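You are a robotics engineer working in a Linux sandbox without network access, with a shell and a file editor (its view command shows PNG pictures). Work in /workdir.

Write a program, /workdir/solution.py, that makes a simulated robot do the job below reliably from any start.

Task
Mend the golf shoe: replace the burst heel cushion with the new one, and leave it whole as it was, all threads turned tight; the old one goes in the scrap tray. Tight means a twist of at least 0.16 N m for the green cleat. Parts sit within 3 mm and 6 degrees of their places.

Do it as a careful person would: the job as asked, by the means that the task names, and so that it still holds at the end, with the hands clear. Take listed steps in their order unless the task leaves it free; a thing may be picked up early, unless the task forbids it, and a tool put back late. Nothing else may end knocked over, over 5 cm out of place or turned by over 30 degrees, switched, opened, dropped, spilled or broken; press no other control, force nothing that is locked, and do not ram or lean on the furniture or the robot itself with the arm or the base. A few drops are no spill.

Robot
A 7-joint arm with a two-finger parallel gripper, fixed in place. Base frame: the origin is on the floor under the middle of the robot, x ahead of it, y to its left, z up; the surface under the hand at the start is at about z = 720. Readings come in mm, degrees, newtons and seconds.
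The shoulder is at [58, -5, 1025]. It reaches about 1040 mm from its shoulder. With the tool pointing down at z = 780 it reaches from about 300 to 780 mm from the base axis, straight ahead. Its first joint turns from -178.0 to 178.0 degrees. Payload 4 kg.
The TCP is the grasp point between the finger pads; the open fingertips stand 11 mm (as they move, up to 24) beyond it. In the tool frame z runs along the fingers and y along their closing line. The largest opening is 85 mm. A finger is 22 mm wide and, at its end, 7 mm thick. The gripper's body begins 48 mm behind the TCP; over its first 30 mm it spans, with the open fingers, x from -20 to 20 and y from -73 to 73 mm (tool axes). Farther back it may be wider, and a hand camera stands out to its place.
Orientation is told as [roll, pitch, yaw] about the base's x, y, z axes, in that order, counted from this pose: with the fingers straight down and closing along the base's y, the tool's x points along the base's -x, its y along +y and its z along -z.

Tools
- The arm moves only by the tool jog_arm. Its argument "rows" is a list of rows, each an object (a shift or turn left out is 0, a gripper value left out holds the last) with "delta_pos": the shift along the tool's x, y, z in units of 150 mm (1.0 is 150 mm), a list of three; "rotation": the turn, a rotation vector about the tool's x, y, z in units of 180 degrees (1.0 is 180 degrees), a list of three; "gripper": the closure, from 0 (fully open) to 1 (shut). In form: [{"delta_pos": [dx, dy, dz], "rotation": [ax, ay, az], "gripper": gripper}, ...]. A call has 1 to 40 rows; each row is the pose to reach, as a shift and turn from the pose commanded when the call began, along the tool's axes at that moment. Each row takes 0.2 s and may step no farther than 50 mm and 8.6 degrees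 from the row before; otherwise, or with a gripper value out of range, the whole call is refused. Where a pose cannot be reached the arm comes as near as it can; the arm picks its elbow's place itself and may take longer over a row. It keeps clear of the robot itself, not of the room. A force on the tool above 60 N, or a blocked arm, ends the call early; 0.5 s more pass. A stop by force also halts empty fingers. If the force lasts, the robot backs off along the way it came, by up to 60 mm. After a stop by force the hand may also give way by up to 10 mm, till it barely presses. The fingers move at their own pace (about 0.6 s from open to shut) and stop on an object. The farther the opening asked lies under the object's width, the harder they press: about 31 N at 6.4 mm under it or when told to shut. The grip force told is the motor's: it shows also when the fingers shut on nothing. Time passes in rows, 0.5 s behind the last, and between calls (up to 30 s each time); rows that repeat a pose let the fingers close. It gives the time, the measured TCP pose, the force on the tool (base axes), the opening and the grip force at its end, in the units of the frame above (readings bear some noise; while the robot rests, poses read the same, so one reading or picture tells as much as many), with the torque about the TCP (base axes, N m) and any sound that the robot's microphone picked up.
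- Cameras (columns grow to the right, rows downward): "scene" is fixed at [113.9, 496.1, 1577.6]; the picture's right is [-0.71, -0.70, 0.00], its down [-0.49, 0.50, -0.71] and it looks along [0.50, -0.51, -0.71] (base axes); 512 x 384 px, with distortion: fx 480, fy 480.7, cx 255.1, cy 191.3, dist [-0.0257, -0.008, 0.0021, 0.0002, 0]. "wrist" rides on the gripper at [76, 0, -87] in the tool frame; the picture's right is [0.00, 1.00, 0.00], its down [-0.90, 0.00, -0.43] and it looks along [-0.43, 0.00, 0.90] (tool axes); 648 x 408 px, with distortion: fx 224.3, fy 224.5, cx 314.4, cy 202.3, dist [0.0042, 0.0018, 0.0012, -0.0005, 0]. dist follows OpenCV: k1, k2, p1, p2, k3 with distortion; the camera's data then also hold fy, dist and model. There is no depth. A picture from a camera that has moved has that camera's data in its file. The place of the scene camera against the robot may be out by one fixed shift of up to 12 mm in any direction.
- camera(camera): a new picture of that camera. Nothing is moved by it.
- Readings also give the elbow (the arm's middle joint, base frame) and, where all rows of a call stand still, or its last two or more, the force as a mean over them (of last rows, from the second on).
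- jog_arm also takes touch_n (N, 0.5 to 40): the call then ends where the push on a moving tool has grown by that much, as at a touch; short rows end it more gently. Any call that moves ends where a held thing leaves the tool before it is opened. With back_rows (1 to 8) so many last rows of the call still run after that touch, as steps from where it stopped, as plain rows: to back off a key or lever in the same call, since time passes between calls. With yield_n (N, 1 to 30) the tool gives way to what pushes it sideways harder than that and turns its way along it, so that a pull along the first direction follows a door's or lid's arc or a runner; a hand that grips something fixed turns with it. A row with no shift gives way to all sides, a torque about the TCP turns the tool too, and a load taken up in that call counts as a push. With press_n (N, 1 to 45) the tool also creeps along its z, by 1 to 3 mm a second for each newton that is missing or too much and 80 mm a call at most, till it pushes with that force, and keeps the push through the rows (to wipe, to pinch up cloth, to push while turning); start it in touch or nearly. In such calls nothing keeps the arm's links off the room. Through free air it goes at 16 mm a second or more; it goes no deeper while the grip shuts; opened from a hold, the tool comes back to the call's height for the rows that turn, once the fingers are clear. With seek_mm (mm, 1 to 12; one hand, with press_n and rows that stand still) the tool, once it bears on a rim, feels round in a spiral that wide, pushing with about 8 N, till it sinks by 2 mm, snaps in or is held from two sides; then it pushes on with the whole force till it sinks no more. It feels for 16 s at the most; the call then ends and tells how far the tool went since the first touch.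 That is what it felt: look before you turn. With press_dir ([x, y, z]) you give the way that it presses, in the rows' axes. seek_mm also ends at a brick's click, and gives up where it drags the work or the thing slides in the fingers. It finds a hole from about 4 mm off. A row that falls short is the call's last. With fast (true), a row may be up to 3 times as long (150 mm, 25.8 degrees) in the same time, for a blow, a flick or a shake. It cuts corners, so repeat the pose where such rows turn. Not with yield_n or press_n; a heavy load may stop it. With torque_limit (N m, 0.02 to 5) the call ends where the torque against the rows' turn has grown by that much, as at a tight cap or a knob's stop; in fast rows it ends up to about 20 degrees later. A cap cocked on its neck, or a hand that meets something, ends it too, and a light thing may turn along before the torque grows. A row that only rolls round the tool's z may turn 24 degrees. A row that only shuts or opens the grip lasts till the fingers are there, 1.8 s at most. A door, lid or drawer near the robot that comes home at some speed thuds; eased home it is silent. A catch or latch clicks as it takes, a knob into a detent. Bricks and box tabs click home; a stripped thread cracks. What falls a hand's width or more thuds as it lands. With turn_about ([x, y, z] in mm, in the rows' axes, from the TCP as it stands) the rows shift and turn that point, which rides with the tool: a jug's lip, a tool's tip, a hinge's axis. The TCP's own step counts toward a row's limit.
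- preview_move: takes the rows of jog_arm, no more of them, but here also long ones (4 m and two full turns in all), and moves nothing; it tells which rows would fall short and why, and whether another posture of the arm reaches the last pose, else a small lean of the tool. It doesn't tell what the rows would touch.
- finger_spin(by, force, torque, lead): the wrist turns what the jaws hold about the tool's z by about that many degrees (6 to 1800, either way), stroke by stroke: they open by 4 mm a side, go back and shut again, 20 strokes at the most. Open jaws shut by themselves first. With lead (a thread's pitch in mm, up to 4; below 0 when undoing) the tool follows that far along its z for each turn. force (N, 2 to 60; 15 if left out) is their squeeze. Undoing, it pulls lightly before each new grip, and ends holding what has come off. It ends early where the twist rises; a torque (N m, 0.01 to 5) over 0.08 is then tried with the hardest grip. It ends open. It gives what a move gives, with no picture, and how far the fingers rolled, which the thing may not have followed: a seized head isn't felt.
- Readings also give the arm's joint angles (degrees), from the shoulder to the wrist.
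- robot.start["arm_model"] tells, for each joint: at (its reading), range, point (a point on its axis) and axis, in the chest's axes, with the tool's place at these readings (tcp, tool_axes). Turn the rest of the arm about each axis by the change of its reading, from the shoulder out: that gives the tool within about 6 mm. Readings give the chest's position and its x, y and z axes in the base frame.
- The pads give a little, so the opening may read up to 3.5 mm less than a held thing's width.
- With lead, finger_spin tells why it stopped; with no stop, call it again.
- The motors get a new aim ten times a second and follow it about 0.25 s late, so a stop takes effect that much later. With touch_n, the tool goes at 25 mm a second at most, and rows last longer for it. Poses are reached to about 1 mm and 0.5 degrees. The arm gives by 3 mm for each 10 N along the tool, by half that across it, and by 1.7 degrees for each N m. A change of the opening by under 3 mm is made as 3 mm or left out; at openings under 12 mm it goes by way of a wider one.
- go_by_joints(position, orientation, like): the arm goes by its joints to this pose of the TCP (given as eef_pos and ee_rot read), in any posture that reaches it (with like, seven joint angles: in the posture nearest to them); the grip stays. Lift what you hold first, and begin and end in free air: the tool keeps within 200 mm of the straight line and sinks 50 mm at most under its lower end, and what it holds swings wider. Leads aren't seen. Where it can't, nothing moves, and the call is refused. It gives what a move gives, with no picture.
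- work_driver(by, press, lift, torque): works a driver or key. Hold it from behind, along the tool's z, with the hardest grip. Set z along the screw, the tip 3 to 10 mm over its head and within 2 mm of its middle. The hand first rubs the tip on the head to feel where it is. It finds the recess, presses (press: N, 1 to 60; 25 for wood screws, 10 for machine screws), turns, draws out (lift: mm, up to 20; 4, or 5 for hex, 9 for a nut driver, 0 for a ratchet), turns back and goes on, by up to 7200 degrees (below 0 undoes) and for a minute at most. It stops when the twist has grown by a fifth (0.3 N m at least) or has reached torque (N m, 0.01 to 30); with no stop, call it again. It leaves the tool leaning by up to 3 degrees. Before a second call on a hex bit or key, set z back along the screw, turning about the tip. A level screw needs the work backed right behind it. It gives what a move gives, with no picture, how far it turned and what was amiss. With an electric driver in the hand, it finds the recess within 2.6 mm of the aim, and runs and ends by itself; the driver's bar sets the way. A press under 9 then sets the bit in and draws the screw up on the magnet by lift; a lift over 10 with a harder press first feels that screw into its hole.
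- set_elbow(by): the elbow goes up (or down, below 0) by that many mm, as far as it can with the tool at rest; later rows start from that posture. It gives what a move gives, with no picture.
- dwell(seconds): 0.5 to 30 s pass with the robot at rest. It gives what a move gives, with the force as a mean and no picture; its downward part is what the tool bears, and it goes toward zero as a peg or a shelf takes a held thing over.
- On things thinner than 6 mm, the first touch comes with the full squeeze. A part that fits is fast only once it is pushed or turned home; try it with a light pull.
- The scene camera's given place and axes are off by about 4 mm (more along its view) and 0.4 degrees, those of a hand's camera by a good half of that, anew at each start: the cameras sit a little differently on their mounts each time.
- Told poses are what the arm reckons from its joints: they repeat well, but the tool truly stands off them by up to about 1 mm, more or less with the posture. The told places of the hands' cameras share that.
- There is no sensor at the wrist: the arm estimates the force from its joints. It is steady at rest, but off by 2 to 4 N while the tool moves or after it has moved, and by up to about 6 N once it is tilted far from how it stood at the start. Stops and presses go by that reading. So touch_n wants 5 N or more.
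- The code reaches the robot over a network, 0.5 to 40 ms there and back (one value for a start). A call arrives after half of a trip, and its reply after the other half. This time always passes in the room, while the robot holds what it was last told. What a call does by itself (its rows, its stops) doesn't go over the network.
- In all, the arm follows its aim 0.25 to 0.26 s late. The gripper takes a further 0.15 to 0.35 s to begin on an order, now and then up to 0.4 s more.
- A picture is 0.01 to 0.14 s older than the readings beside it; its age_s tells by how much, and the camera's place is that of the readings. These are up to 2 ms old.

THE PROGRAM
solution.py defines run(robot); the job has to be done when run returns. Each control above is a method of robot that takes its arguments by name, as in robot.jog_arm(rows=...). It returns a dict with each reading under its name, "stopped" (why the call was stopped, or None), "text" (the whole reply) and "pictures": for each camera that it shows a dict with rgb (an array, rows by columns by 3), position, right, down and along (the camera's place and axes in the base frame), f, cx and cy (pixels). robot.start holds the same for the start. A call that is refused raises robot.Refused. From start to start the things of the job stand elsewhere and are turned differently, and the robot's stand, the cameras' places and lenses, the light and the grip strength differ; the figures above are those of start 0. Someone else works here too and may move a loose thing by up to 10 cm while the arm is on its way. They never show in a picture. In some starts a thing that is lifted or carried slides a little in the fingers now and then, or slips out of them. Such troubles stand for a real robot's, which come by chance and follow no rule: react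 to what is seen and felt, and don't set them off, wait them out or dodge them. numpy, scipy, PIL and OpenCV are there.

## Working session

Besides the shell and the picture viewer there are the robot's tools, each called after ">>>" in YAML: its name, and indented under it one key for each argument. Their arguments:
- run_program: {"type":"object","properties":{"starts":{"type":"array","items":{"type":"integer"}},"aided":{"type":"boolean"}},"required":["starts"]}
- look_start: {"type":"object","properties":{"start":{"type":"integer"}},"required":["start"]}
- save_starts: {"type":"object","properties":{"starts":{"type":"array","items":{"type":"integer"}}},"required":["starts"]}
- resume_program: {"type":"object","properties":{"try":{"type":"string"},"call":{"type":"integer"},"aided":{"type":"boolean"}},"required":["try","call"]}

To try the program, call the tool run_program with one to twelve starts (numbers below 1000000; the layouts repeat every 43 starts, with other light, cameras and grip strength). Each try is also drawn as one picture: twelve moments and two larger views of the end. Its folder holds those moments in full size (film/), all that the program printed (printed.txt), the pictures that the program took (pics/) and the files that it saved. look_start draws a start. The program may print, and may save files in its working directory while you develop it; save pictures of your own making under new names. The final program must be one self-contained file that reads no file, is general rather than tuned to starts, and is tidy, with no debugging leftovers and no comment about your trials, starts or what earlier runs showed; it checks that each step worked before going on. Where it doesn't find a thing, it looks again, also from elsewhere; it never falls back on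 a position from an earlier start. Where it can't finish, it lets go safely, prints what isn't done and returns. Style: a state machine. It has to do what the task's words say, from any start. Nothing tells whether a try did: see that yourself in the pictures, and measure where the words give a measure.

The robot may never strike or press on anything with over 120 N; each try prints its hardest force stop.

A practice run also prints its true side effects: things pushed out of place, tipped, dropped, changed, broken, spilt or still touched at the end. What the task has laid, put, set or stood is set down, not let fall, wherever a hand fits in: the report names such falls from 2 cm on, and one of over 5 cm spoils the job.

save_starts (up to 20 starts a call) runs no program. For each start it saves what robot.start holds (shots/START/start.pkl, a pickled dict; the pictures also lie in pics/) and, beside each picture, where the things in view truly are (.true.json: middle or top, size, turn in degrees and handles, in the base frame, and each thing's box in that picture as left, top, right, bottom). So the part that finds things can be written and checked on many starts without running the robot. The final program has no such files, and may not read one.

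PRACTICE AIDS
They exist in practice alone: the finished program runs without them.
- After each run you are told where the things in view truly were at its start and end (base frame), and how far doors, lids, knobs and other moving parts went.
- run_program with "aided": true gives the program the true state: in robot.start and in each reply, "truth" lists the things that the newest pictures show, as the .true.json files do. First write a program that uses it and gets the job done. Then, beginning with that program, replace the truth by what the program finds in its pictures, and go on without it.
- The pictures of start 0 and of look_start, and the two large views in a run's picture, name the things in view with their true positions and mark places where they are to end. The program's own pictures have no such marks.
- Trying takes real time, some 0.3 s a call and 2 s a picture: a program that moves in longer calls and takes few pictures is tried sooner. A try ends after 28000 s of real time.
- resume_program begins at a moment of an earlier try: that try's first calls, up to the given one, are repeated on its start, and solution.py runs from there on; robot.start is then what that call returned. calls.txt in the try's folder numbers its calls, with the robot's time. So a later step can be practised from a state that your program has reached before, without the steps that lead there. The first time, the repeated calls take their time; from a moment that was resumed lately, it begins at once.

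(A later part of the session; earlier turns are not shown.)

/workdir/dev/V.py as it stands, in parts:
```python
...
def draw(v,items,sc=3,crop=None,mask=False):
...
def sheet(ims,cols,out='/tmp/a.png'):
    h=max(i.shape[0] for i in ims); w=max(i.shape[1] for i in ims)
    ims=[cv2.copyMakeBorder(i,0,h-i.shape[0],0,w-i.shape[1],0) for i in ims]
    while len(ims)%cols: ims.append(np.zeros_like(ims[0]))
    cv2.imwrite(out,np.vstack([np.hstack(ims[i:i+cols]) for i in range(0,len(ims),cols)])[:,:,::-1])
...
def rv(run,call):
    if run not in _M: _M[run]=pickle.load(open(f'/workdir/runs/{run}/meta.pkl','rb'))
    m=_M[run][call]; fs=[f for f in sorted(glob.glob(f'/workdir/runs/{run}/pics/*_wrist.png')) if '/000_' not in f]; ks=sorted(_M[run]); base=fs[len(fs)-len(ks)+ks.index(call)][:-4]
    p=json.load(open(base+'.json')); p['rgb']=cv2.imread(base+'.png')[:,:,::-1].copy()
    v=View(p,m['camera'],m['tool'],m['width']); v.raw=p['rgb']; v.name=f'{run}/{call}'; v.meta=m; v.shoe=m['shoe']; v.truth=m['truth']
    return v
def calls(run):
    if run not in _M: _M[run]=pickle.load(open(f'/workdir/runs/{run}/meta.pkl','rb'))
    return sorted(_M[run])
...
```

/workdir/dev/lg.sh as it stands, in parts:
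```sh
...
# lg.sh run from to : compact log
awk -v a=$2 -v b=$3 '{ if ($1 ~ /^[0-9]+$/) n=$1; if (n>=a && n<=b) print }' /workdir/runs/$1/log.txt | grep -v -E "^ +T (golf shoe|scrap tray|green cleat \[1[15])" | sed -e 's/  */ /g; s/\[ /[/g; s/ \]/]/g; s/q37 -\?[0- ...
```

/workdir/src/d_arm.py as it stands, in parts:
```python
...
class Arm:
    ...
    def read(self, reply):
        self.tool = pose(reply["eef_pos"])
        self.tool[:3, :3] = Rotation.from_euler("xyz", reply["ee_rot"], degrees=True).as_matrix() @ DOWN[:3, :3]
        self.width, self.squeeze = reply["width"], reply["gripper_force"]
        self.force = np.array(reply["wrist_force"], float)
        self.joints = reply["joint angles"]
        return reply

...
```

```bash
cd /workdir && cat dev/hooks.py; ls runs | tail -30; cat dev/drop.py | head -3
```

```text
# ======== development hooks ========
import pickle as _pk, base64 as _b64, time as _tm, zlib as _zl
np.set_printoptions(precision=2,suppress=True,linewidth=220)
_T0=_tm.time()
class _Spy:
    def __init__(s,r): s.r=r; s.start=r.start; s.Refused=r.Refused; s.n=_CALL; s.truth=r.start.get('truth'); s.log=open('log.txt','w'); s.clock=0
    def say(s,*a):
        print(*a,file=s.log); s.log.flush()
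    def __getattr__(s,name):
        def call(**kw):
            s.n+=1
            try: rep=getattr(s.r,name)(**kw)
            except s.r.Refused as e:
                s.say(s.n,name,'REFUSED',e,str(kw)[:300]); raise
            if rep.get('truth'): s.truth=rep['truth']
            if 'eef_pos' in rep:
                s.clock=rep['clock']
                o={k:v for k,v in kw.items() if k not in('rows','like','position','orientation')}
                extra=[l for l in rep['text'].split('\n') if not l.startswith(('clock','eef_pos','ee_rot','wrist_force','ft_torque','width','gripper_force','joint','elbow','chest','mean force','stopped')) and l.strip()]
                st=str(rep['stopped'] or '').replace('the force on the tool changed by as much as was asked; the commanded pose now lies on the row\'s line, as far along as the tool got','TOUCH')
                s.say(s.n,f"{rep['clock']:.0f}s",name[:3],len(kw.get('rows',[])),o or '',np.array(rep['eef_pos']),np.array(rep['ee_rot']),'F',np.array(rep['wrist_force']),'w',rep['width'],rep['gripper_force'],'q37',round(rep['joint angles'][2]),round(rep['joint angles'][6]),st,*extra)
            return rep
        return call
_META={}
def _look(self,_f=Arm.look):
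    v=_f(self); _META[self.robot.n]=dict(tool=v.tool,camera=v.camera,width=v.width,truth=self.robot.truth,shoe=getattr(_JOB,'shoe',None),in_hand=_JOB.in_hand); _pk.dump(_META,open('meta.pkl','wb')); self.robot.say(self.robot.n,'picture'); return v
Arm.look=_look
def _rel(job,fr): return untwist(inverse(job.shoe)@fr)
def _wrapfn(name,fmt):
    f=globals()[name]
    def g(*a,**k):
        r=f(*a,**k); t=fmt(r,*a,**k)
        if t: _JOB.robot.say('     ',name,t)
        return r
    globals()[name]=g
_wrapfn('spot',lambda r,kind,view,around,radius,spread=LEVEL,taken=(): None if radius==14 or radius in(110,3) and r is None or radius==3 and kind is CLEAT else f"r{radius} n{len(view)} {'LUA'[(LEVEL,UPRIGHT,ASLANT).index(spread)]} "+('None' if r is None else f"{_rel(_JOB,r.pose)} sup {r.support:.2f} seen {r.seen:.2f}"))
_wrapfn('bundle',lambda r,v,s,*a: f"{[len(x) for x in s]} {untwist(r[0])} shoe {r[1][:3,3]} {heading(r[1]):.2f} miss {r[2]:.2f}")
def _wrapm(name,fmt):
    f=getattr(Job,name)
    def g(self,*a,**k):
        r=f(self,*a,**k); self.robot.say('     ',name,fmt(self,r)); return r
    setattr(Job,name,g)
_wrapm('watch_shoe',lambda j,r:f"{r} {j.shoe[:3,3]} {heading(j.shoe):.2f}")
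_wrapm('see_hold',lambda j,r:f"{r} {untwist(DOWN@j.in_hand@pose(yaw=180))}")
_wrapm('feel_top',lambda j,r:f'{r:.2f}')
_STATES=[n for n in 'find_shoe measure_shoe begin_task end_task unscrew locate recover grasp park scrap check_scrap insert check_seat screw_on tighten inspect split drag lift back_off deliver'.split() if hasattr(Job,n)]
_SEQ=[]
def _dump(job,name):
    return dict(state=name,call=job.robot.n,mount=job.arm.mount,aim=job.arm.aim,shoe=job.shoe,landmarks=job.landmarks and job.landmarks.fields(),in_hand=job.in_hand,ntasks=len(job.tasks),tasks=[(a,job.things.index(t)) for a,t in job.tasks],poses=[t.pose for t in job.things],held=job.held is not None)
_CK={}
def _state(name):
    f=getattr(Job,name)
    def g(self):
        what=self.thing.name if self.tasks else ''
        self.robot.say(f"== {name} {what} (call {self.robot.n}, real {_tm.time()-_T0:.0f})")
        if name not in('end_task','begin_task','lift','deliver','check_seat','measure_shoe'): _SEQ.append(name[:3] if name in('grasp','park','insert','unscrew','locate','screw_on') else name)
        if name=='end_task': _SEQ.append('|')
        _CK[self.robot.n,name]=_dump(self,name); _pk.dump(_CK,open('ck.pkl','wb'))
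        if name in('inspect','locate','split','drag') and self.robot.truth:
            for t in self.robot.truth:
                if 'centre' in t and self.shoe is not None and t['name'] not in('leaflet','golf shoe board'): self.robot.say('        T',t['name'],apply(inverse(self.shoe),t['centre']).round(1),t['yaw'],t['tilt'])
        if _STOP and eval(_STOP,dict(name=name,n=len(self.tasks))): return None
        return f(self)
    g.__name__=name; setattr(Job,name,g)
for _n in _STATES: _state(_n)
def run(robot):
    global _JOB
    spy=_Spy(robot)
    if _RESUME:
        d=_pk.loads(_zl.decompress(_b64.b64decode(_RESUME))); st=dict(robot.dwell(seconds=0.5)); spy.n+=1
        st['pictures']=robot.camera(camera='wrist')['pictures']; spy.n+=1; st['arm_model']=d['arm_model']; spy.start=st
        _JOB=job=Job(spy); job.arm.mount=d['mount']; job.arm.aim=d['aim']; job.shoe=d['shoe']; job.landmarks=Outline(*d['landmarks']); job.in_hand=d['in_hand']
        job.tasks=[Task(a,job.things[i]) for a,i in d['tasks']]; job.held=job.thing if d['held'] else None
        for c,p in zip(job.things,d['poses']): c.pose=p
        job.board_view=job.arm.look(); job.find_shoe=getattr(job,d['state'])
    else: _JOB=job=Job(spy)
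    if _EXTRA: exec(_EXTRA,globals())
    try: job.run()
    except Exception:
        import traceback; spy.say(traceback.format_exc()); print(traceback.format_exc()[-600:])
    print(' '.join(_SEQ),f'real {_tm.time()-_T0:.0f}')
016_start26
016_start3
016_start31
016_start36
016_start5
016_start9
017_start14
017_start17
017_start2
017_start24
017_start26
017_start28
017_start31
017_start33
017_start36
017_start4
017_start7
017_start9
018_start1
018_start12
018_start13
018_start16
018_start20
018_start22
018_start26
018_start28
018_start31
018_start33
018_start5
018_start8
_T={(412.0, -500.0): [['set', 'three', 'z-20'], ['fit', 'front', 'y-60']], (691.0, -475.0): [['set', 'three', 'y-110'], ['fit', 'new', 'z0'], ['fit', 'rear', 'y-30']], (653.0, -9.0): [['set', 'three', 'y-70'], ['scrap', 'burst', 'x-60'], ['fit', 'front', 'z60']], (701.0, -121.0): [['set', 'three', 'z95'], ['fit', 'new', 'y-50']], (609.0, -248.0): [['set', 'three', 'y-35'], ['fit', 'front', 'y-45']], (554.0, -215.0): [['set', 'three', 'z-70'], ['scrap', 'burst', 'z95'], ['fit', 'rear', 'z-20']], (652.0, -316.0): [['fit', 'three', 'y-15'], ['fit', 'front', 'y-15']], (582.0, -325.0): [['fit', 'three', 'z20'], ['fit', 'rear', 'y-70']], (636.0, -122.0): [['fit', 'three', 'y-90'], ['fit', 'front', 'z70']], (575.0, -242.0): [['fit', 'three', 'x30'], ['fit', 'rear', 'y-50']], (637.0, -353.0): [['fit', 'three', 'y-55'], ['fit', 'rear', 'z50']], (700.0, -117.0): [['unscrew', 'rear', 'y-40'], ['unscrew', 'front', 'z95'], ['scrap', 'burst', 'x-120'], ['fit', 'new', 'y-20']]}

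_c=[t['centre'] for t in _JOB.robot.truth if t['name']=='new cushion' and 'centre' in t]
```

```bash
cd /workdir && for r in runs/018*; do echo $r; tail -5 $r/printed.txt | cut -c1-1500; done
```

```text
runs/018_start1
Not done: tighten the front heel cleat.
Not done: tighten the rear heel cleat.
Not done: look in the tray for the burst cushion.
Not done: look over the heel's three layers.
find_shoe uns par | uns par | loc gra par DROP recover loc split loc gra real 735
runs/018_start12
Not done: tighten the front heel cleat.
Not done: tighten the rear heel cleat.
Not done: look in the tray for the burst cushion.
Not done: look over the heel's three layers.
find_shoe uns par | uns par | loc gra par | gra scrap check_scrap | loc gra par gra ins | gra ins DROP recover loc split loc gra loc gra loc gra real 1018
runs/018_start13
Not done: tighten the front heel cleat.
Not done: tighten the rear heel cleat.
Not done: look in the tray for the burst cushion.
Not done: look over the heel's three layers.
find_shoe uns par | uns par | loc gra par | gra scrap recover loc gra scrap check_scrap | loc gra par gra ins | gra ins DROP recover loc split loc gra par | loc gra loc gra loc gra loc gra loc gra loc gra loc gra loc gra real 1219
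runs/018_start16
Not done: tighten the front heel cleat.
Not done: tighten the rear heel cleat.
Not done: look in the tray for the burst cushion.
Not done: look over the heel's three layers.
find_shoe uns par | uns par | loc gra par | gra scrap check_scrap | loc gra par gra ins | gra ins DROP recover loc split loc gra par par | loc gra par | loc gra | gra ins | gra ins real 1172
runs/018_start20
Not done: tighten the front heel cleat.
Not done: tighten the rear heel cleat.
Not done: look in the tray for the burst cushion.
Not done: look over the heel's three layers.
find_shoe uns par | uns par | loc gra par | gra scrap check_scrap | loc gra ins | gra ins recover loc split loc gra par | loc gra par | loc gra | gra ins | gra ins real 1103
runs/018_start22
Not done: tighten the front heel cleat.
Not done: tighten the rear heel cleat.
Not done: look in the tray for the burst cushion.
Not done: look over the heel's three layers.
find_shoe uns par DROP recover loc gra real 360
runs/018_start26
Not done: tighten the front heel cleat.
Not done: tighten the rear heel cleat.
Not done: look in the tray for the burst cushion.
Not done: look over the heel's three layers.
find_shoe uns par | uns par | loc gra par DROP recover loc split loc gra par | loc gra par | loc gra | gra scrap check_scrap | loc gra par gra ins | gra ins | gra ins real 1150
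runs/018_start28
Not done: tighten the front heel cleat.
Not done: tighten the rear heel cleat.
Not done: look in the tray for the burst cushion.
Not done: look over the heel's three layers.
find_shoe uns par | uns par | loc gra par DROP recover loc split loc gra loc gra loc gra loc gra loc gra loc gra loc gra loc gra real 860
runs/018_start31
Not done: tighten the front heel cleat.
Not done: tighten the rear heel cleat.
Not done: look in the tray for the burst cushion.
Not done: look over the heel's three layers.
find_shoe uns par | uns par | loc gra par DROP recover loc split loc gra par | loc gra par | loc gra | gra scrap check_scrap | loc gra par DROP recover loc gra par gra loc gra ins | gra ins | gra loc gra loc gra ins real 1203
runs/018_start33
Not done: tighten the front heel cleat.
Not done: tighten the rear heel cleat.
Not done: look in the tray for the burst cushion.
Not done: look over the heel's three layers.
find_shoe uns par | uns par | loc gra par DROP recover loc gra par | gra scrap check_scrap | loc gra par DROP recover loc gra par par par par par par par real 1253
runs/018_start5
Not done: tighten the front heel cleat.
Not done: tighten the rear heel cleat.
Not done: look in the tray for the burst cushion.
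Not done: look over the heel's three layers.
find_shoe uns par | uns par | loc gra par DROP recover loc split loc gra par | loc gra par | loc gra | gra scrap DROP recover loc gra scrap check_scrap | loc gra par gra ins | gra ins | gra ins real 1145
runs/018_start8
Not done: tighten the front heel cleat.
Not done: tighten the rear heel cleat.
Not done: look in the tray for the burst cushion.
Not done: look over the heel's three layers.
find_shoe uns par | uns par | loc gra par | gra scrap check_scrap | loc gra ins | gra ins DROP recover loc split loc gra par | loc gra loc gra loc gra loc gra loc gra loc gra loc gra loc gra real 1199
```

```bash
cd /workdir && tail -45 runs/018_start26/log.txt | sed -e 's/  */ /g' | cut -c1-260
```

```text
 feel_top 0.00
== end_task the heel wedge (call 255, real 1091)
== begin_task the shank plate (call 255, real 1091)
== grasp the shank plate (call 255, real 1091)
256 531s jog 1 [ 601. -366. 963.7] [-0.1 -0.2 45.3] F [-0.2 1.8 -0.9] w 0.0 30.9 q37 28 -92 
257 533s jog 5 [ 675.2 -192.1 965.1] [-0.3 0. 45.2] F [ 0.3 0.5 -0.6] w 24.2 0.0 q37 28 -108 
258 534s jog 7 [ 674.5 -191.7 805.1] [ 0. -0.2 44.8] F [-0.2 1.6 0.8] w 24.2 0.1 q37 26 -105 
259 536s jog 2 [ 624.4 -191.9 829.7] [-0.2 -0.3 44.8] F [ 0.3 0.9 -0.7] w 24.2 0.1 q37 26 -101 
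260 picture
261 537s jog 2 [ 674.7 -192.6 805.1] [ 0.1 0. 44.9] F [-0.5 1. -1.9] w 24.2 0.0 q37 26 -105 
262 picture
 spot r25 n2 U [-111.47 -69.3 -129.88 -0. -0. 0.51] sup 0.84 seen 0.89
 spot r25 n2 A [-111.46 -69.32 -129.9 0.89 0.09 0.48] sup 0.85 seen 0.89
263 538s jog 2 [ 674.8 -192.8 771.2] [ 0.2 0. 45.5] F [0.8 1.2 0.5] w 24.2 0.0 q37 25 -104 
264 540s jog 3 {'touch_n': 6.0} [ 673.9 -193.2 758.2] [ 0.1 0. 45.4] F [-0.6 1. 0.8] w 24.2 0.1 q37 25 -104 
265 picture
 spot r4 n1 A [-111.38 -69.19 -130.04 -1.17 1.32 0.42] sup 0.66 seen 0.89
266 542s jog 1 [ 674.1 -193.2 758.5] [ 0.1 0. 45.4] F [-0.4 1.2 0.4] w 12.1 37.6 q37 25 -104 
== lift the shank plate (call 266, real 1107)
267 544s jog 9 {'touch_n': 15} [ 673.9 -193. 800.7] [ 0.1 0. 45.4] F [ 0. 1.9 -1. ] w 12.1 37.9 q37 26 -104 
== deliver the shank plate (call 267, real 1111)
== insert the shank plate (call 267, real 1111)
268 546s jog 5 [ 674.3 -192.9 964.8] [ 0.2 0.1 45.4] F [-0.6 0.5 -0.9] w 12.1 38.0 q37 27 -108 
269 548s jog 6 [ 566.1 -401. 965.1] [ 0. 0.2 45.3] F [-1.1 0.8 -0.5] w 12.1 37.8 q37 27 -88 
270 550s jog 1 [ 565.1 -402.3 965. ] [ 0. 0.1 45.3] F [-1.3 2.2 -0.2] w 12.1 38.1 q37 27 -87 
271 picture
 watch_shoe False [ 600.15 -366.11 860.15] -134.97
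272 551s jog 1 [ 565. -401.1 965.9] [-0.1 0.1 45.3] F [-1.1 1.2 -0.7] w 12.1 37.2 q37 27 -87 
273 552s jog 1 [ 564.7 -401.5 965.2] [-0.1 0.1 44.8] F [-1.1 1.3 -0.8] w 12.1 38.4 q37 27 -88 
274 picture
 watch_shoe False [ 600.15 -366.11 860.15] -134.97
275 553s jog 2 [ 535.7 -430.3 1035.1] [ 0. 0.1 44.7] F [ 0.9 0.3 -1.7] w 12.1 37.6 q37 27 -87 
276 picture
 watch_shoe False [ 600.15 -366.11 860.15] -134.97
277 554s jog 2 [ 565.3 -401. 965.2] [-0.1 0. 45.3] F [-1.7 1.7 1.6] w 12.1 37.7 q37 26 -88 
278 555s jog 1 [ 565.2 -401.1 964.9] [ 0. -0.1 45.3] F [-1.6 2.1 0.1] w 12.1 37.1 q37 26 -88 
279 picture
 watch_shoe False [ 600.15 -366.11 860.15] -134.97
280 558s jog 6 [ 318.5 -464.5 965.4] [ 0.1 -0.2 44.9] F [ 1.5 1.9 -0.9] w 12.1 37.8 q37 29 -61 
281 560s jog 8 [ 318.1 -463.5 787.9] [ 0.2 -0.1 44.9] F [0. 0.1 0.9] w 12.1 37.9 q37 24 -56 
282 561s jog 5 {'touch_n': 6.0} [ 319.6 -464.2 768.6] [ 0.2 0.5 44.7] F [1.3 3.3 3.7] w 12.1 37.9 q37 24 -56 
283 563s jog 8 {'touch_n': 6.0} [ 318.6 -463.5 759.4] [ 0.1 0.2 44.8] F [-0.1 2.3 0.2] w 12.1 37.7 q37 23 -55 stopped in row 6: TOUCH
284 564s jog 1 [ 318.6 -463.6 759.3] [ 0.1 0.2 44.8] F [-0.5 1.8 -0.6] w 24.2 0.1 q37 23 -55 
285 565s jog 3 [ 317.9 -464.6 804.3] [ 0.2 0. 44.8] F [ 0.4 2. -0.3] w 24.2 0.1 q37 25 -56 
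286 567s jog 5 [ 317.1 -464.9 965.7] [ 0.2 0. 44.8] F [-0.7 -0.2 0.5] w 24.2 0.0 q37 30 -61 
```

```bash
cd /workdir && cat > /tmp/s.py <<'E'
exec(open('/workdir/dev/V.py').read())
r='018_start26'; c=calls(r)
ims=[draw(rv(r,k),[],sc=1) for k in c[-6:]]
sheet(ims,2)
E
python3 /tmp/s.py
```

```text
(no output)
```

View /tmp/a.png

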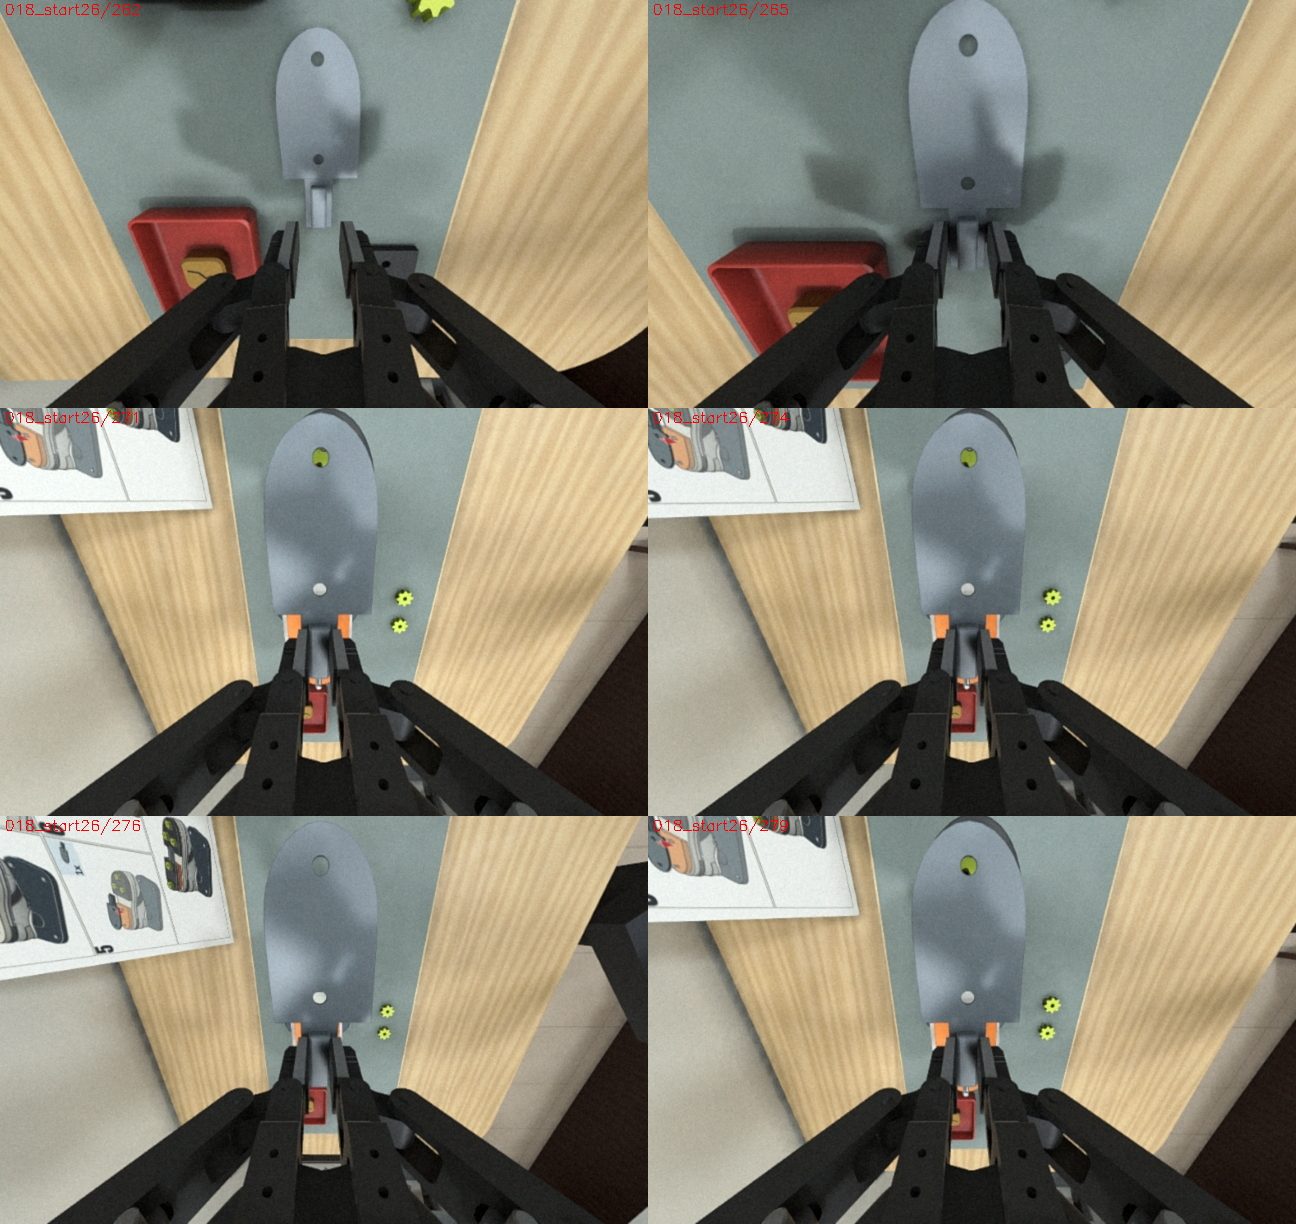

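```bash
cd /workdir && cat > /tmp/s.py <<'E'
exec(open('/workdir/dev/V.py').read())
ims=[]
for s in (28,8,13,12,1,22):
    r=f'018_start{s}'; c=calls(r)
    for k in (c[-3],c[-1]): ims.append(draw(rv(r,k),[],sc=1)[:330,90:560])
sheet(ims,4)
E
python3 /tmp/s.py; for s in 28 8 13 12 1 22; do echo == $s; grep -n "  T " runs/018_start$s/log.txt | tail -13 | grep -v -E "golf shoe|scrap tray|cleat \[ ?1[15]" | sed -e 's/  */ /g' ; done
```

```text
== 28
350: T new cushion [ 224.1 20.4 -122.5] -178.0 0
351: T orange heel wedge [ 45.5 -74.3 -110.5] -96.0 22
352: T grey shank plate [ 89.7 -124.2 -115.5] -92.0 18
353: T black heel tread [ 67.7 -125.2 -114.5] -92.0 18
357: T green cleat [ -51.3 -129.7 -124.5] 90.0 0
358: T green cleat [ -4.3 -129.5 -124.5] 89.0 0
359: T burst heel cushion [ 0.2 -0.5 3.5] -90.0 0
== 8
634: T new cushion [-0.8 -0. 3.8] -90.0 0
635: T orange heel wedge [ 44.2 -13. 28.8] -93.0 7
636: T grey shank plate [ 69.2 -17. 38.8] -91.0 7
637: T black heel tread [-279.8 -128. -126.3] -91.0 0
641: T green cleat [ -50.8 -130. -124.3] 90.0 0
642: T green cleat [ 8.2 -130. -124.2] 89.0 0
== 13
624: T new cushion [-0.1 0.7 3.8] 90.0 0
625: T orange heel wedge [ 75.1 -93.1 -123.2] -111.0 0
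626: T grey shank plate [ 80.2 -148.1 -115.2] -114.0 16
627: T black heel tread [-280.8 -127.9 -126.3] -89.0 0
631: T green cleat [ -52.8 -130.4 -124.2] 90.0 0
632: T green cleat [ -4.8 -130.3 -124.2] 90.0 0
== 12
381: T new cushion [0.4 1.2 3.4] 90.0 0
382: T orange heel wedge [ 93.2 -128. -123.6] -96.0 0
383: T grey shank plate [ 114.2 -130. -110.6] -96.0 0
384: T black heel tread [ 93.2 -128. -109.6] -96.0 0
388: T green cleat [ -51.8 -130.8 -124.6] 90.0 0
389: T green cleat [ 9.2 -130.9 -124.6] 90.0 0
== 1
159: T new cushion [ 263.4 -24. -122.1] 176.0 0
160: T orange heel wedge [ 25.6 -101.4 -100.1] -76.0 172
161: T grey shank plate [ 42.6 -126.4 -112.1] -98.0 172
162: T black heel tread [ 24.6 -123.4 -117.1] -95.0 169
166: T green cleat [ -52.4 -130.6 -124.1] 89.0 0
167: T green cleat [ -4.4 -131.5 -124.1] 90.0 0
168: T burst heel cushion [ 0.4 -0.5 3.9] -90.0 0
== 22
52: T new cushion [ 232.3 65.1 -124.6] 55.0 0
53: T orange heel wedge [-0.7 -0.8 5.3] -90.0 0
54: T grey shank plate [21.3 -0.8 18.3] -90.0 0
55: T black heel tread [-0.7 -0.8 19.3] -90.0 0
59: T green cleat [ -37.7 -40.8 -110.7] -79.0 0
60: T green cleat [31.3 -1.8 29.3] -90.0 0
```

View /tmp/a.png

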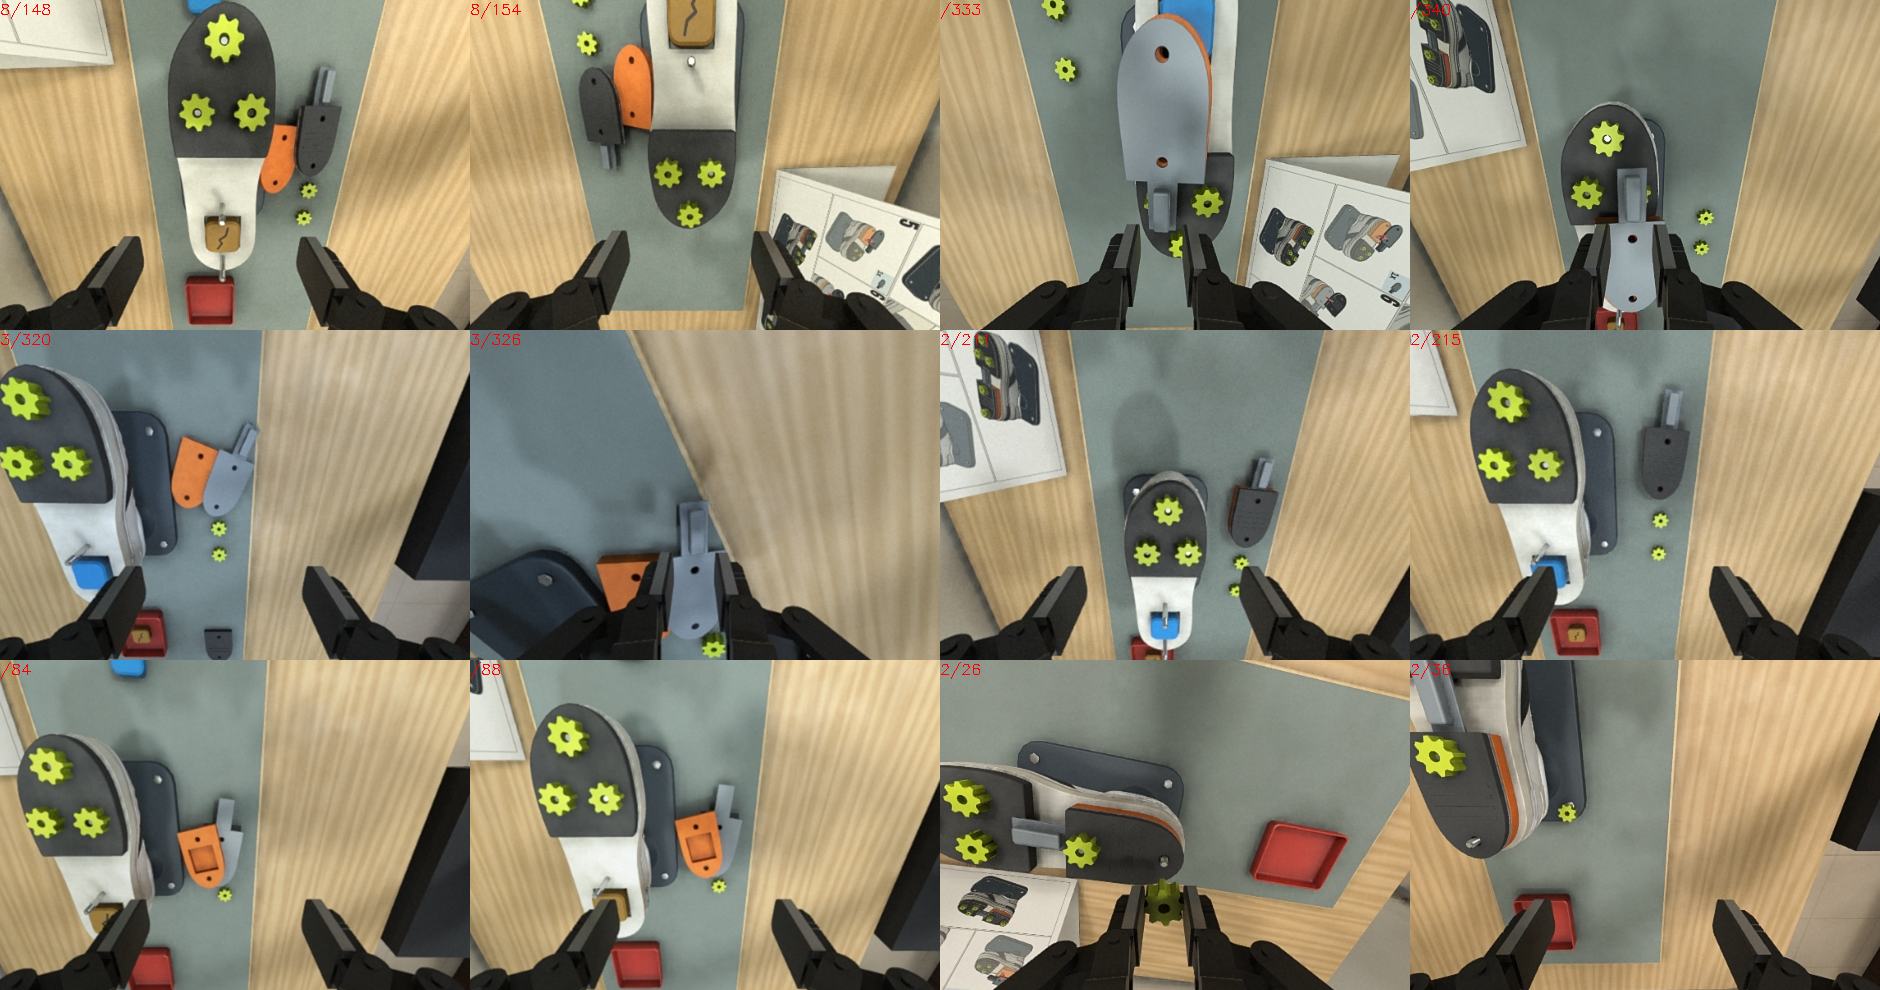

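```bash
cd /workdir && for s in 28 8 13; do echo "=== $s"; grep -v "  T " runs/018_start$s/log.txt | tail -48 | head -36 | sed -e 's/  */ /g; s/\[ /[/g; s/ \]/]/g; s/q37 -\?[0-9]* //' | cut -c1-170 | grep -v picture; done
```

```text
=== 28
 spot r25 n2 U None
 spot r25 n2 A None
== locate the heel tread (call 126, real 814)
127 383s jog 20 [633.5 142. 971.8] [-0.1 -0.2 141.1] F [-0.1 1. 1.2] w 85.1 0.0 -48 
128 385s jog 8 [633.7 165.4 966.] [0. 0. 89.9] F [-0.8 0.6 1.1] w 85.1 0.1 -97 
129 385s jog 1 [633.2 164.4 965.7] [0. 0. 90.] F [-1.2 0.7 0.4] w 85.1 0.1 -97 
 watch_shoe True [633.5 214.83 860.55] -90.23
 spot r110 n1 A [138.87 0.41 55.49 11.14 1.55 179.5] sup 0.56 seen 0.74
== grasp the heel tread (call 130, real 822)
131 387s jog 2 [633.1 86.9 986.1] [0. -0.2 89.5] F [-0.1 0.8 0.9] w 70.4 0.1 -89 
132 388s jog 2 [597.8 51.6 1011.] [-0.1 -0.1 89.5] F [0.8 1.4 0.1] w 70.4 0.0 -86 
134 389s jog 2 [633.8 86. 986.5] [0.1 0.1 89.5] F [-0.3 0.5 1.1] w 70.4 0.2 -89 
 spot r25 n2 U None
 spot r25 n2 A None
== locate the heel tread (call 135, real 827)
136 391s jog 2 [633.4 165.2 965.] [0. 0. 89.5] F [-0.2 -0.2 1.] w 85.1 0.0 -97 
137 392s jog 1 [633.4 165.1 965.1] [0. 0. 90.] F [0.1 -0.3 1.1] w 85.1 0.1 -96 
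 watch_shoe True [633.52 215.17 860.55] -90.23
 spot r110 n1 A [139.09 0.56 56.13 7.73 0.23 179.68] sup 0.59 seen 0.73
== grasp the heel tread (call 138, real 831)
139 397s jog 20 [633.2 108.5 980.8] [0. 0.1 -141.6] F [-0.4 1.2 0.2] w 70.4 0.1 26 
140 399s jog 8 [633.3 86.3 986.6] [0.1 -0.2 -90.3] F [-1.5 0.9 -0.1] w 70.4 0.0 74 
141 400s jog 2 [668.4 121. 1011.4] [0.1 -0.3 -90.4] F [0.6 0.1 0.2] w 70.4 0.1 73 
143 401s jog 2 [633.6 86.5 986.6] [0.1 0.1 -90.3] F [-0.4 1.6 1.2] w 70.4 0.1 74 
 spot r25 n2 U None
 spot r25 n2 A None
== locate the heel tread (call 144, real 841)
145 406s jog 20 [633.6 142.2 971.3] [-0.1 -0.2 141.1] F [-1. 0.2 -1.6] w 85.1 0.0 -48 
146 408s jog 8 [633.3 165. 965.1] [0. 0. 89.6] F [0.1 1.2 0.8] w 85.1 0.1 -97 
147 409s jog 1 [633.3 165.1 965.3] [-0.1 0. 89.7] F [0.1 1.4 0.3] w 85.1 0.1 -97 
=== 8
308 583s jog 1 [665.1 -145.9 963.3] [0. -0.2 -91.3] F [1.3 2. 0.8] w 24.3 0.0 97 
309 584s jog 2 [700.4 -111.9 988.2] [-0.1 -0.3 -91.3] F [1.7 2.5 0.9] w 24.3 0.1 95 
311 585s jog 2 [665.4 -145.3 963.9] [0.1 -0.1 -91.3] F [1.2 1.5 1.4] w 24.3 0.0 97 
 spot r25 n2 U [46.8 -16.36 34.05 -0. 0. 178.18] sup 0.60 seen 0.88
 spot r25 n2 A [47.5 -16.46 35.13 7.67 -10.04 177.74] sup 0.92 seen 0.89
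313 590s jog 20 [664.4 -145.7 964.7] [-0.2 0. 139.9] F [-0.9 1.6 1.7] w 24.3 0.2 -22 
314 592s jog 8 [664.7 -146.2 964.9] [0.1 -0.3 88.5] F [0.9 1.2 2.1] w 24.3 0.1 -69 
315 592s jog 1 [665. -146.6 965.] [-0.3 0. 88.5] F [-0.1 1.7 0.7] w 24.3 0.1 -69 
316 594s jog 2 [629. -180.3 989.2] [-0.4 -0.1 88.5] F [1.1 1.4 -1.1] w 24.3 0.0 -65 
318 594s jog 2 [664.7 -146. 964.8] [0. 0.1 88.5] F [1.2 1.7 2.4] w 24.3 0.1 -69 
 spot r25 n2 U None
 spot r25 n2 A [46.73 -16.78 33.46 7.03 -9.26 178.06] sup 0.96 seen 0.51
320 596s jog 2 [664.9 -145.5 930.3] [0. 0. 88.5] F [0.1 1. 2.9] w 24.3 0.1 -69 
321 597s jog 3 {'touch_n': 6.0} [664.9 -145.6 918.] [0. 0. 88.5] F [-0.7 1.3 2.] w 24.3 0.1 -69 
 spot r4 n1 A None
== locate the shank plate (call 322, real 1172)
323 598s jog 2 [664.1 -145.5 965.4] [-0.1 0. 88.5] F [1.4 1.8 1.3] w 24.3 0.0 -70 
324 599s jog 2 [683.3 -84.5 965.] [0.3 0.2 90.1] F [1.9 -0.1 0.8] w 85.1 0.0 -74 
325 600s jog 1 [683.3 -84.7 965.1] [-0.1 -0.1 90.1] F [0.9 2. 2.2] w 85.1 0.1 -74 
 watch_shoe True [682.75 -34.84 860.25] -89.99
 spot r110 n1 A [47.46 -16.46 32.95 7.27 -2.68 178.19] sup 0.98 seen 1.00
 spot r110 n1 A [47.48 -16.47 33.04 7.19 -3.02 178.2] sup 0.98 seen 1.00
 spot r110 n1 A [47.53 -16.47 33.14 7.18 -3.36 178.2] sup 0.98 seen 1.00
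== grasp the shank plate (call 326, real 1177)
327 605s jog 20 [669.7 -128.5 965.4] [0.1 0.1 -142.5] F [0.6 3.3 1.1] w 24.0 0.1 48 
328 607s jog 8 [664.8 -146.6 965.] [0.1 0. -91.3] F [1.5 1. 0.7] w 24.0 0.1 97 
329 608s jog 1 [664. -145.8 963.4] [0.1 0. -91.4] F [1.4 1.1 1.7] w 24.0 0.0 97 
330 609s jog 2 [700.2 -111.6 988.] [0. -0.1 -91.5] F [0.7 0.2 -0.7] w 24.0 0.0 94 
332 610s jog 2 [664.5 -145.4 963.4] [0.2 0.1 -91.4] F [1. 1.6 0.9] w 24.0 0.0 97 
=== 13
 spot r260 n1 A [61.22 -138.22 -122.33 -1.06 -18.27 154.11] sup 0.99 seen 1.00
== grasp the shank plate (call 296, real 1180)
297 570s jog 4 [468.5 -4. 965.5] [0. -0.1 65.2] F [0.3 2.1 0.9] w 23.7 0.0 -102 
298 572s jog 7 [468. -4.9 810.2] [0.1 0. 65.4] F [-0.6 1.4 1.2] w 23.7 0.0 -92 
299 573s jog 2 [420.9 -21.7 836.2] [-0.1 -0.2 65.3] F [1.2 1.2 -0.5] w 23.7 0.0 -90 
301 574s jog 2 [468. -4.2 809.3] [0.2 0.1 65.4] F [-0.3 1.5 1.2] w 23.7 0.1 -92 
 spot r25 n2 U None
 spot r25 n2 A None
== locate the shank plate (call 302, real 1187)
303 576s jog 5 [468. -4.2 966.1] [0. 0. 65.4] F [-0.2 2.1 -0.4] w 23.7 0.0 -102 
304 578s jog 4 [633.7 64.5 964.2] [0.2 0.1 89.7] F [-0.4 1.8 1.1] w 85.2 0.1 -86 
305 578s jog 1 [633.3 64.5 964.5] [0. 0. 89.6] F [-0.4 1.8 1.1] w 85.2 0.0 -86 
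 watch_shoe True [633.27 114.91 860.25] -90.12
307 580s jog 4 [494.9 47. 975.3] [-0.1 0. 89.6] F [1.3 2.1 0.6] w 85.2 0.0 -87 
 spot r260 n1 A [61.26 -138.1 -122.73 -1.18 -18.95 154.03] sup 0.97 seen 1.00
== grasp the shank plate (call 308, real 1194)
309 582s jog 4 [468.5 -5.1 965.5] [0. 0.1 65.1] F [-1. 1.5 1.] w 24.1 0.0 -102 
310 584s jog 7 [468.7 -4.8 809.4] [0.1 0.3 65.2] F [-0.8 2.5 0.7] w 24.1 0.1 -93 
311 585s jog 2 [420.9 -21.8 835.5] [0. 0.1 65.2] F [0.4 1.2 0.7] w 24.1 0.0 -91 
313 586s jog 2 [469.2 -4.3 809.6] [0.2 0.4 65.2] F [-1.3 1.2 1.3] w 24.1 0.1 -92 
 spot r25 n2 U None
 spot r25 n2 A None
== locate the shank plate (call 314, real 1201)
315 588s jog 5 [468.1 -4.4 965.7] [-0.1 0.2 65.3] F [1. 1.4 -0.2] w 24.1 0.1 -102 
316 589s jog 4 [633. 64.4 964.2] [0.1 0. 89.7] F [0.6 1.8 0.4] w 85.2 0.1 -86 
317 590s jog 1 [632.9 64.7 965.9] [-0.3 -0.2 89.6] F [0.5 1.6 -0.1] w 85.2 0.1 -86 
 watch_shoe True [633.49 114.82 860.25] -90.13
319 592s jog 4 [494.4 47.3 975.1] [-0.1 0.1 90.1] F [0.9 1.2 0.4] w 85.2 0.1 -86 
```

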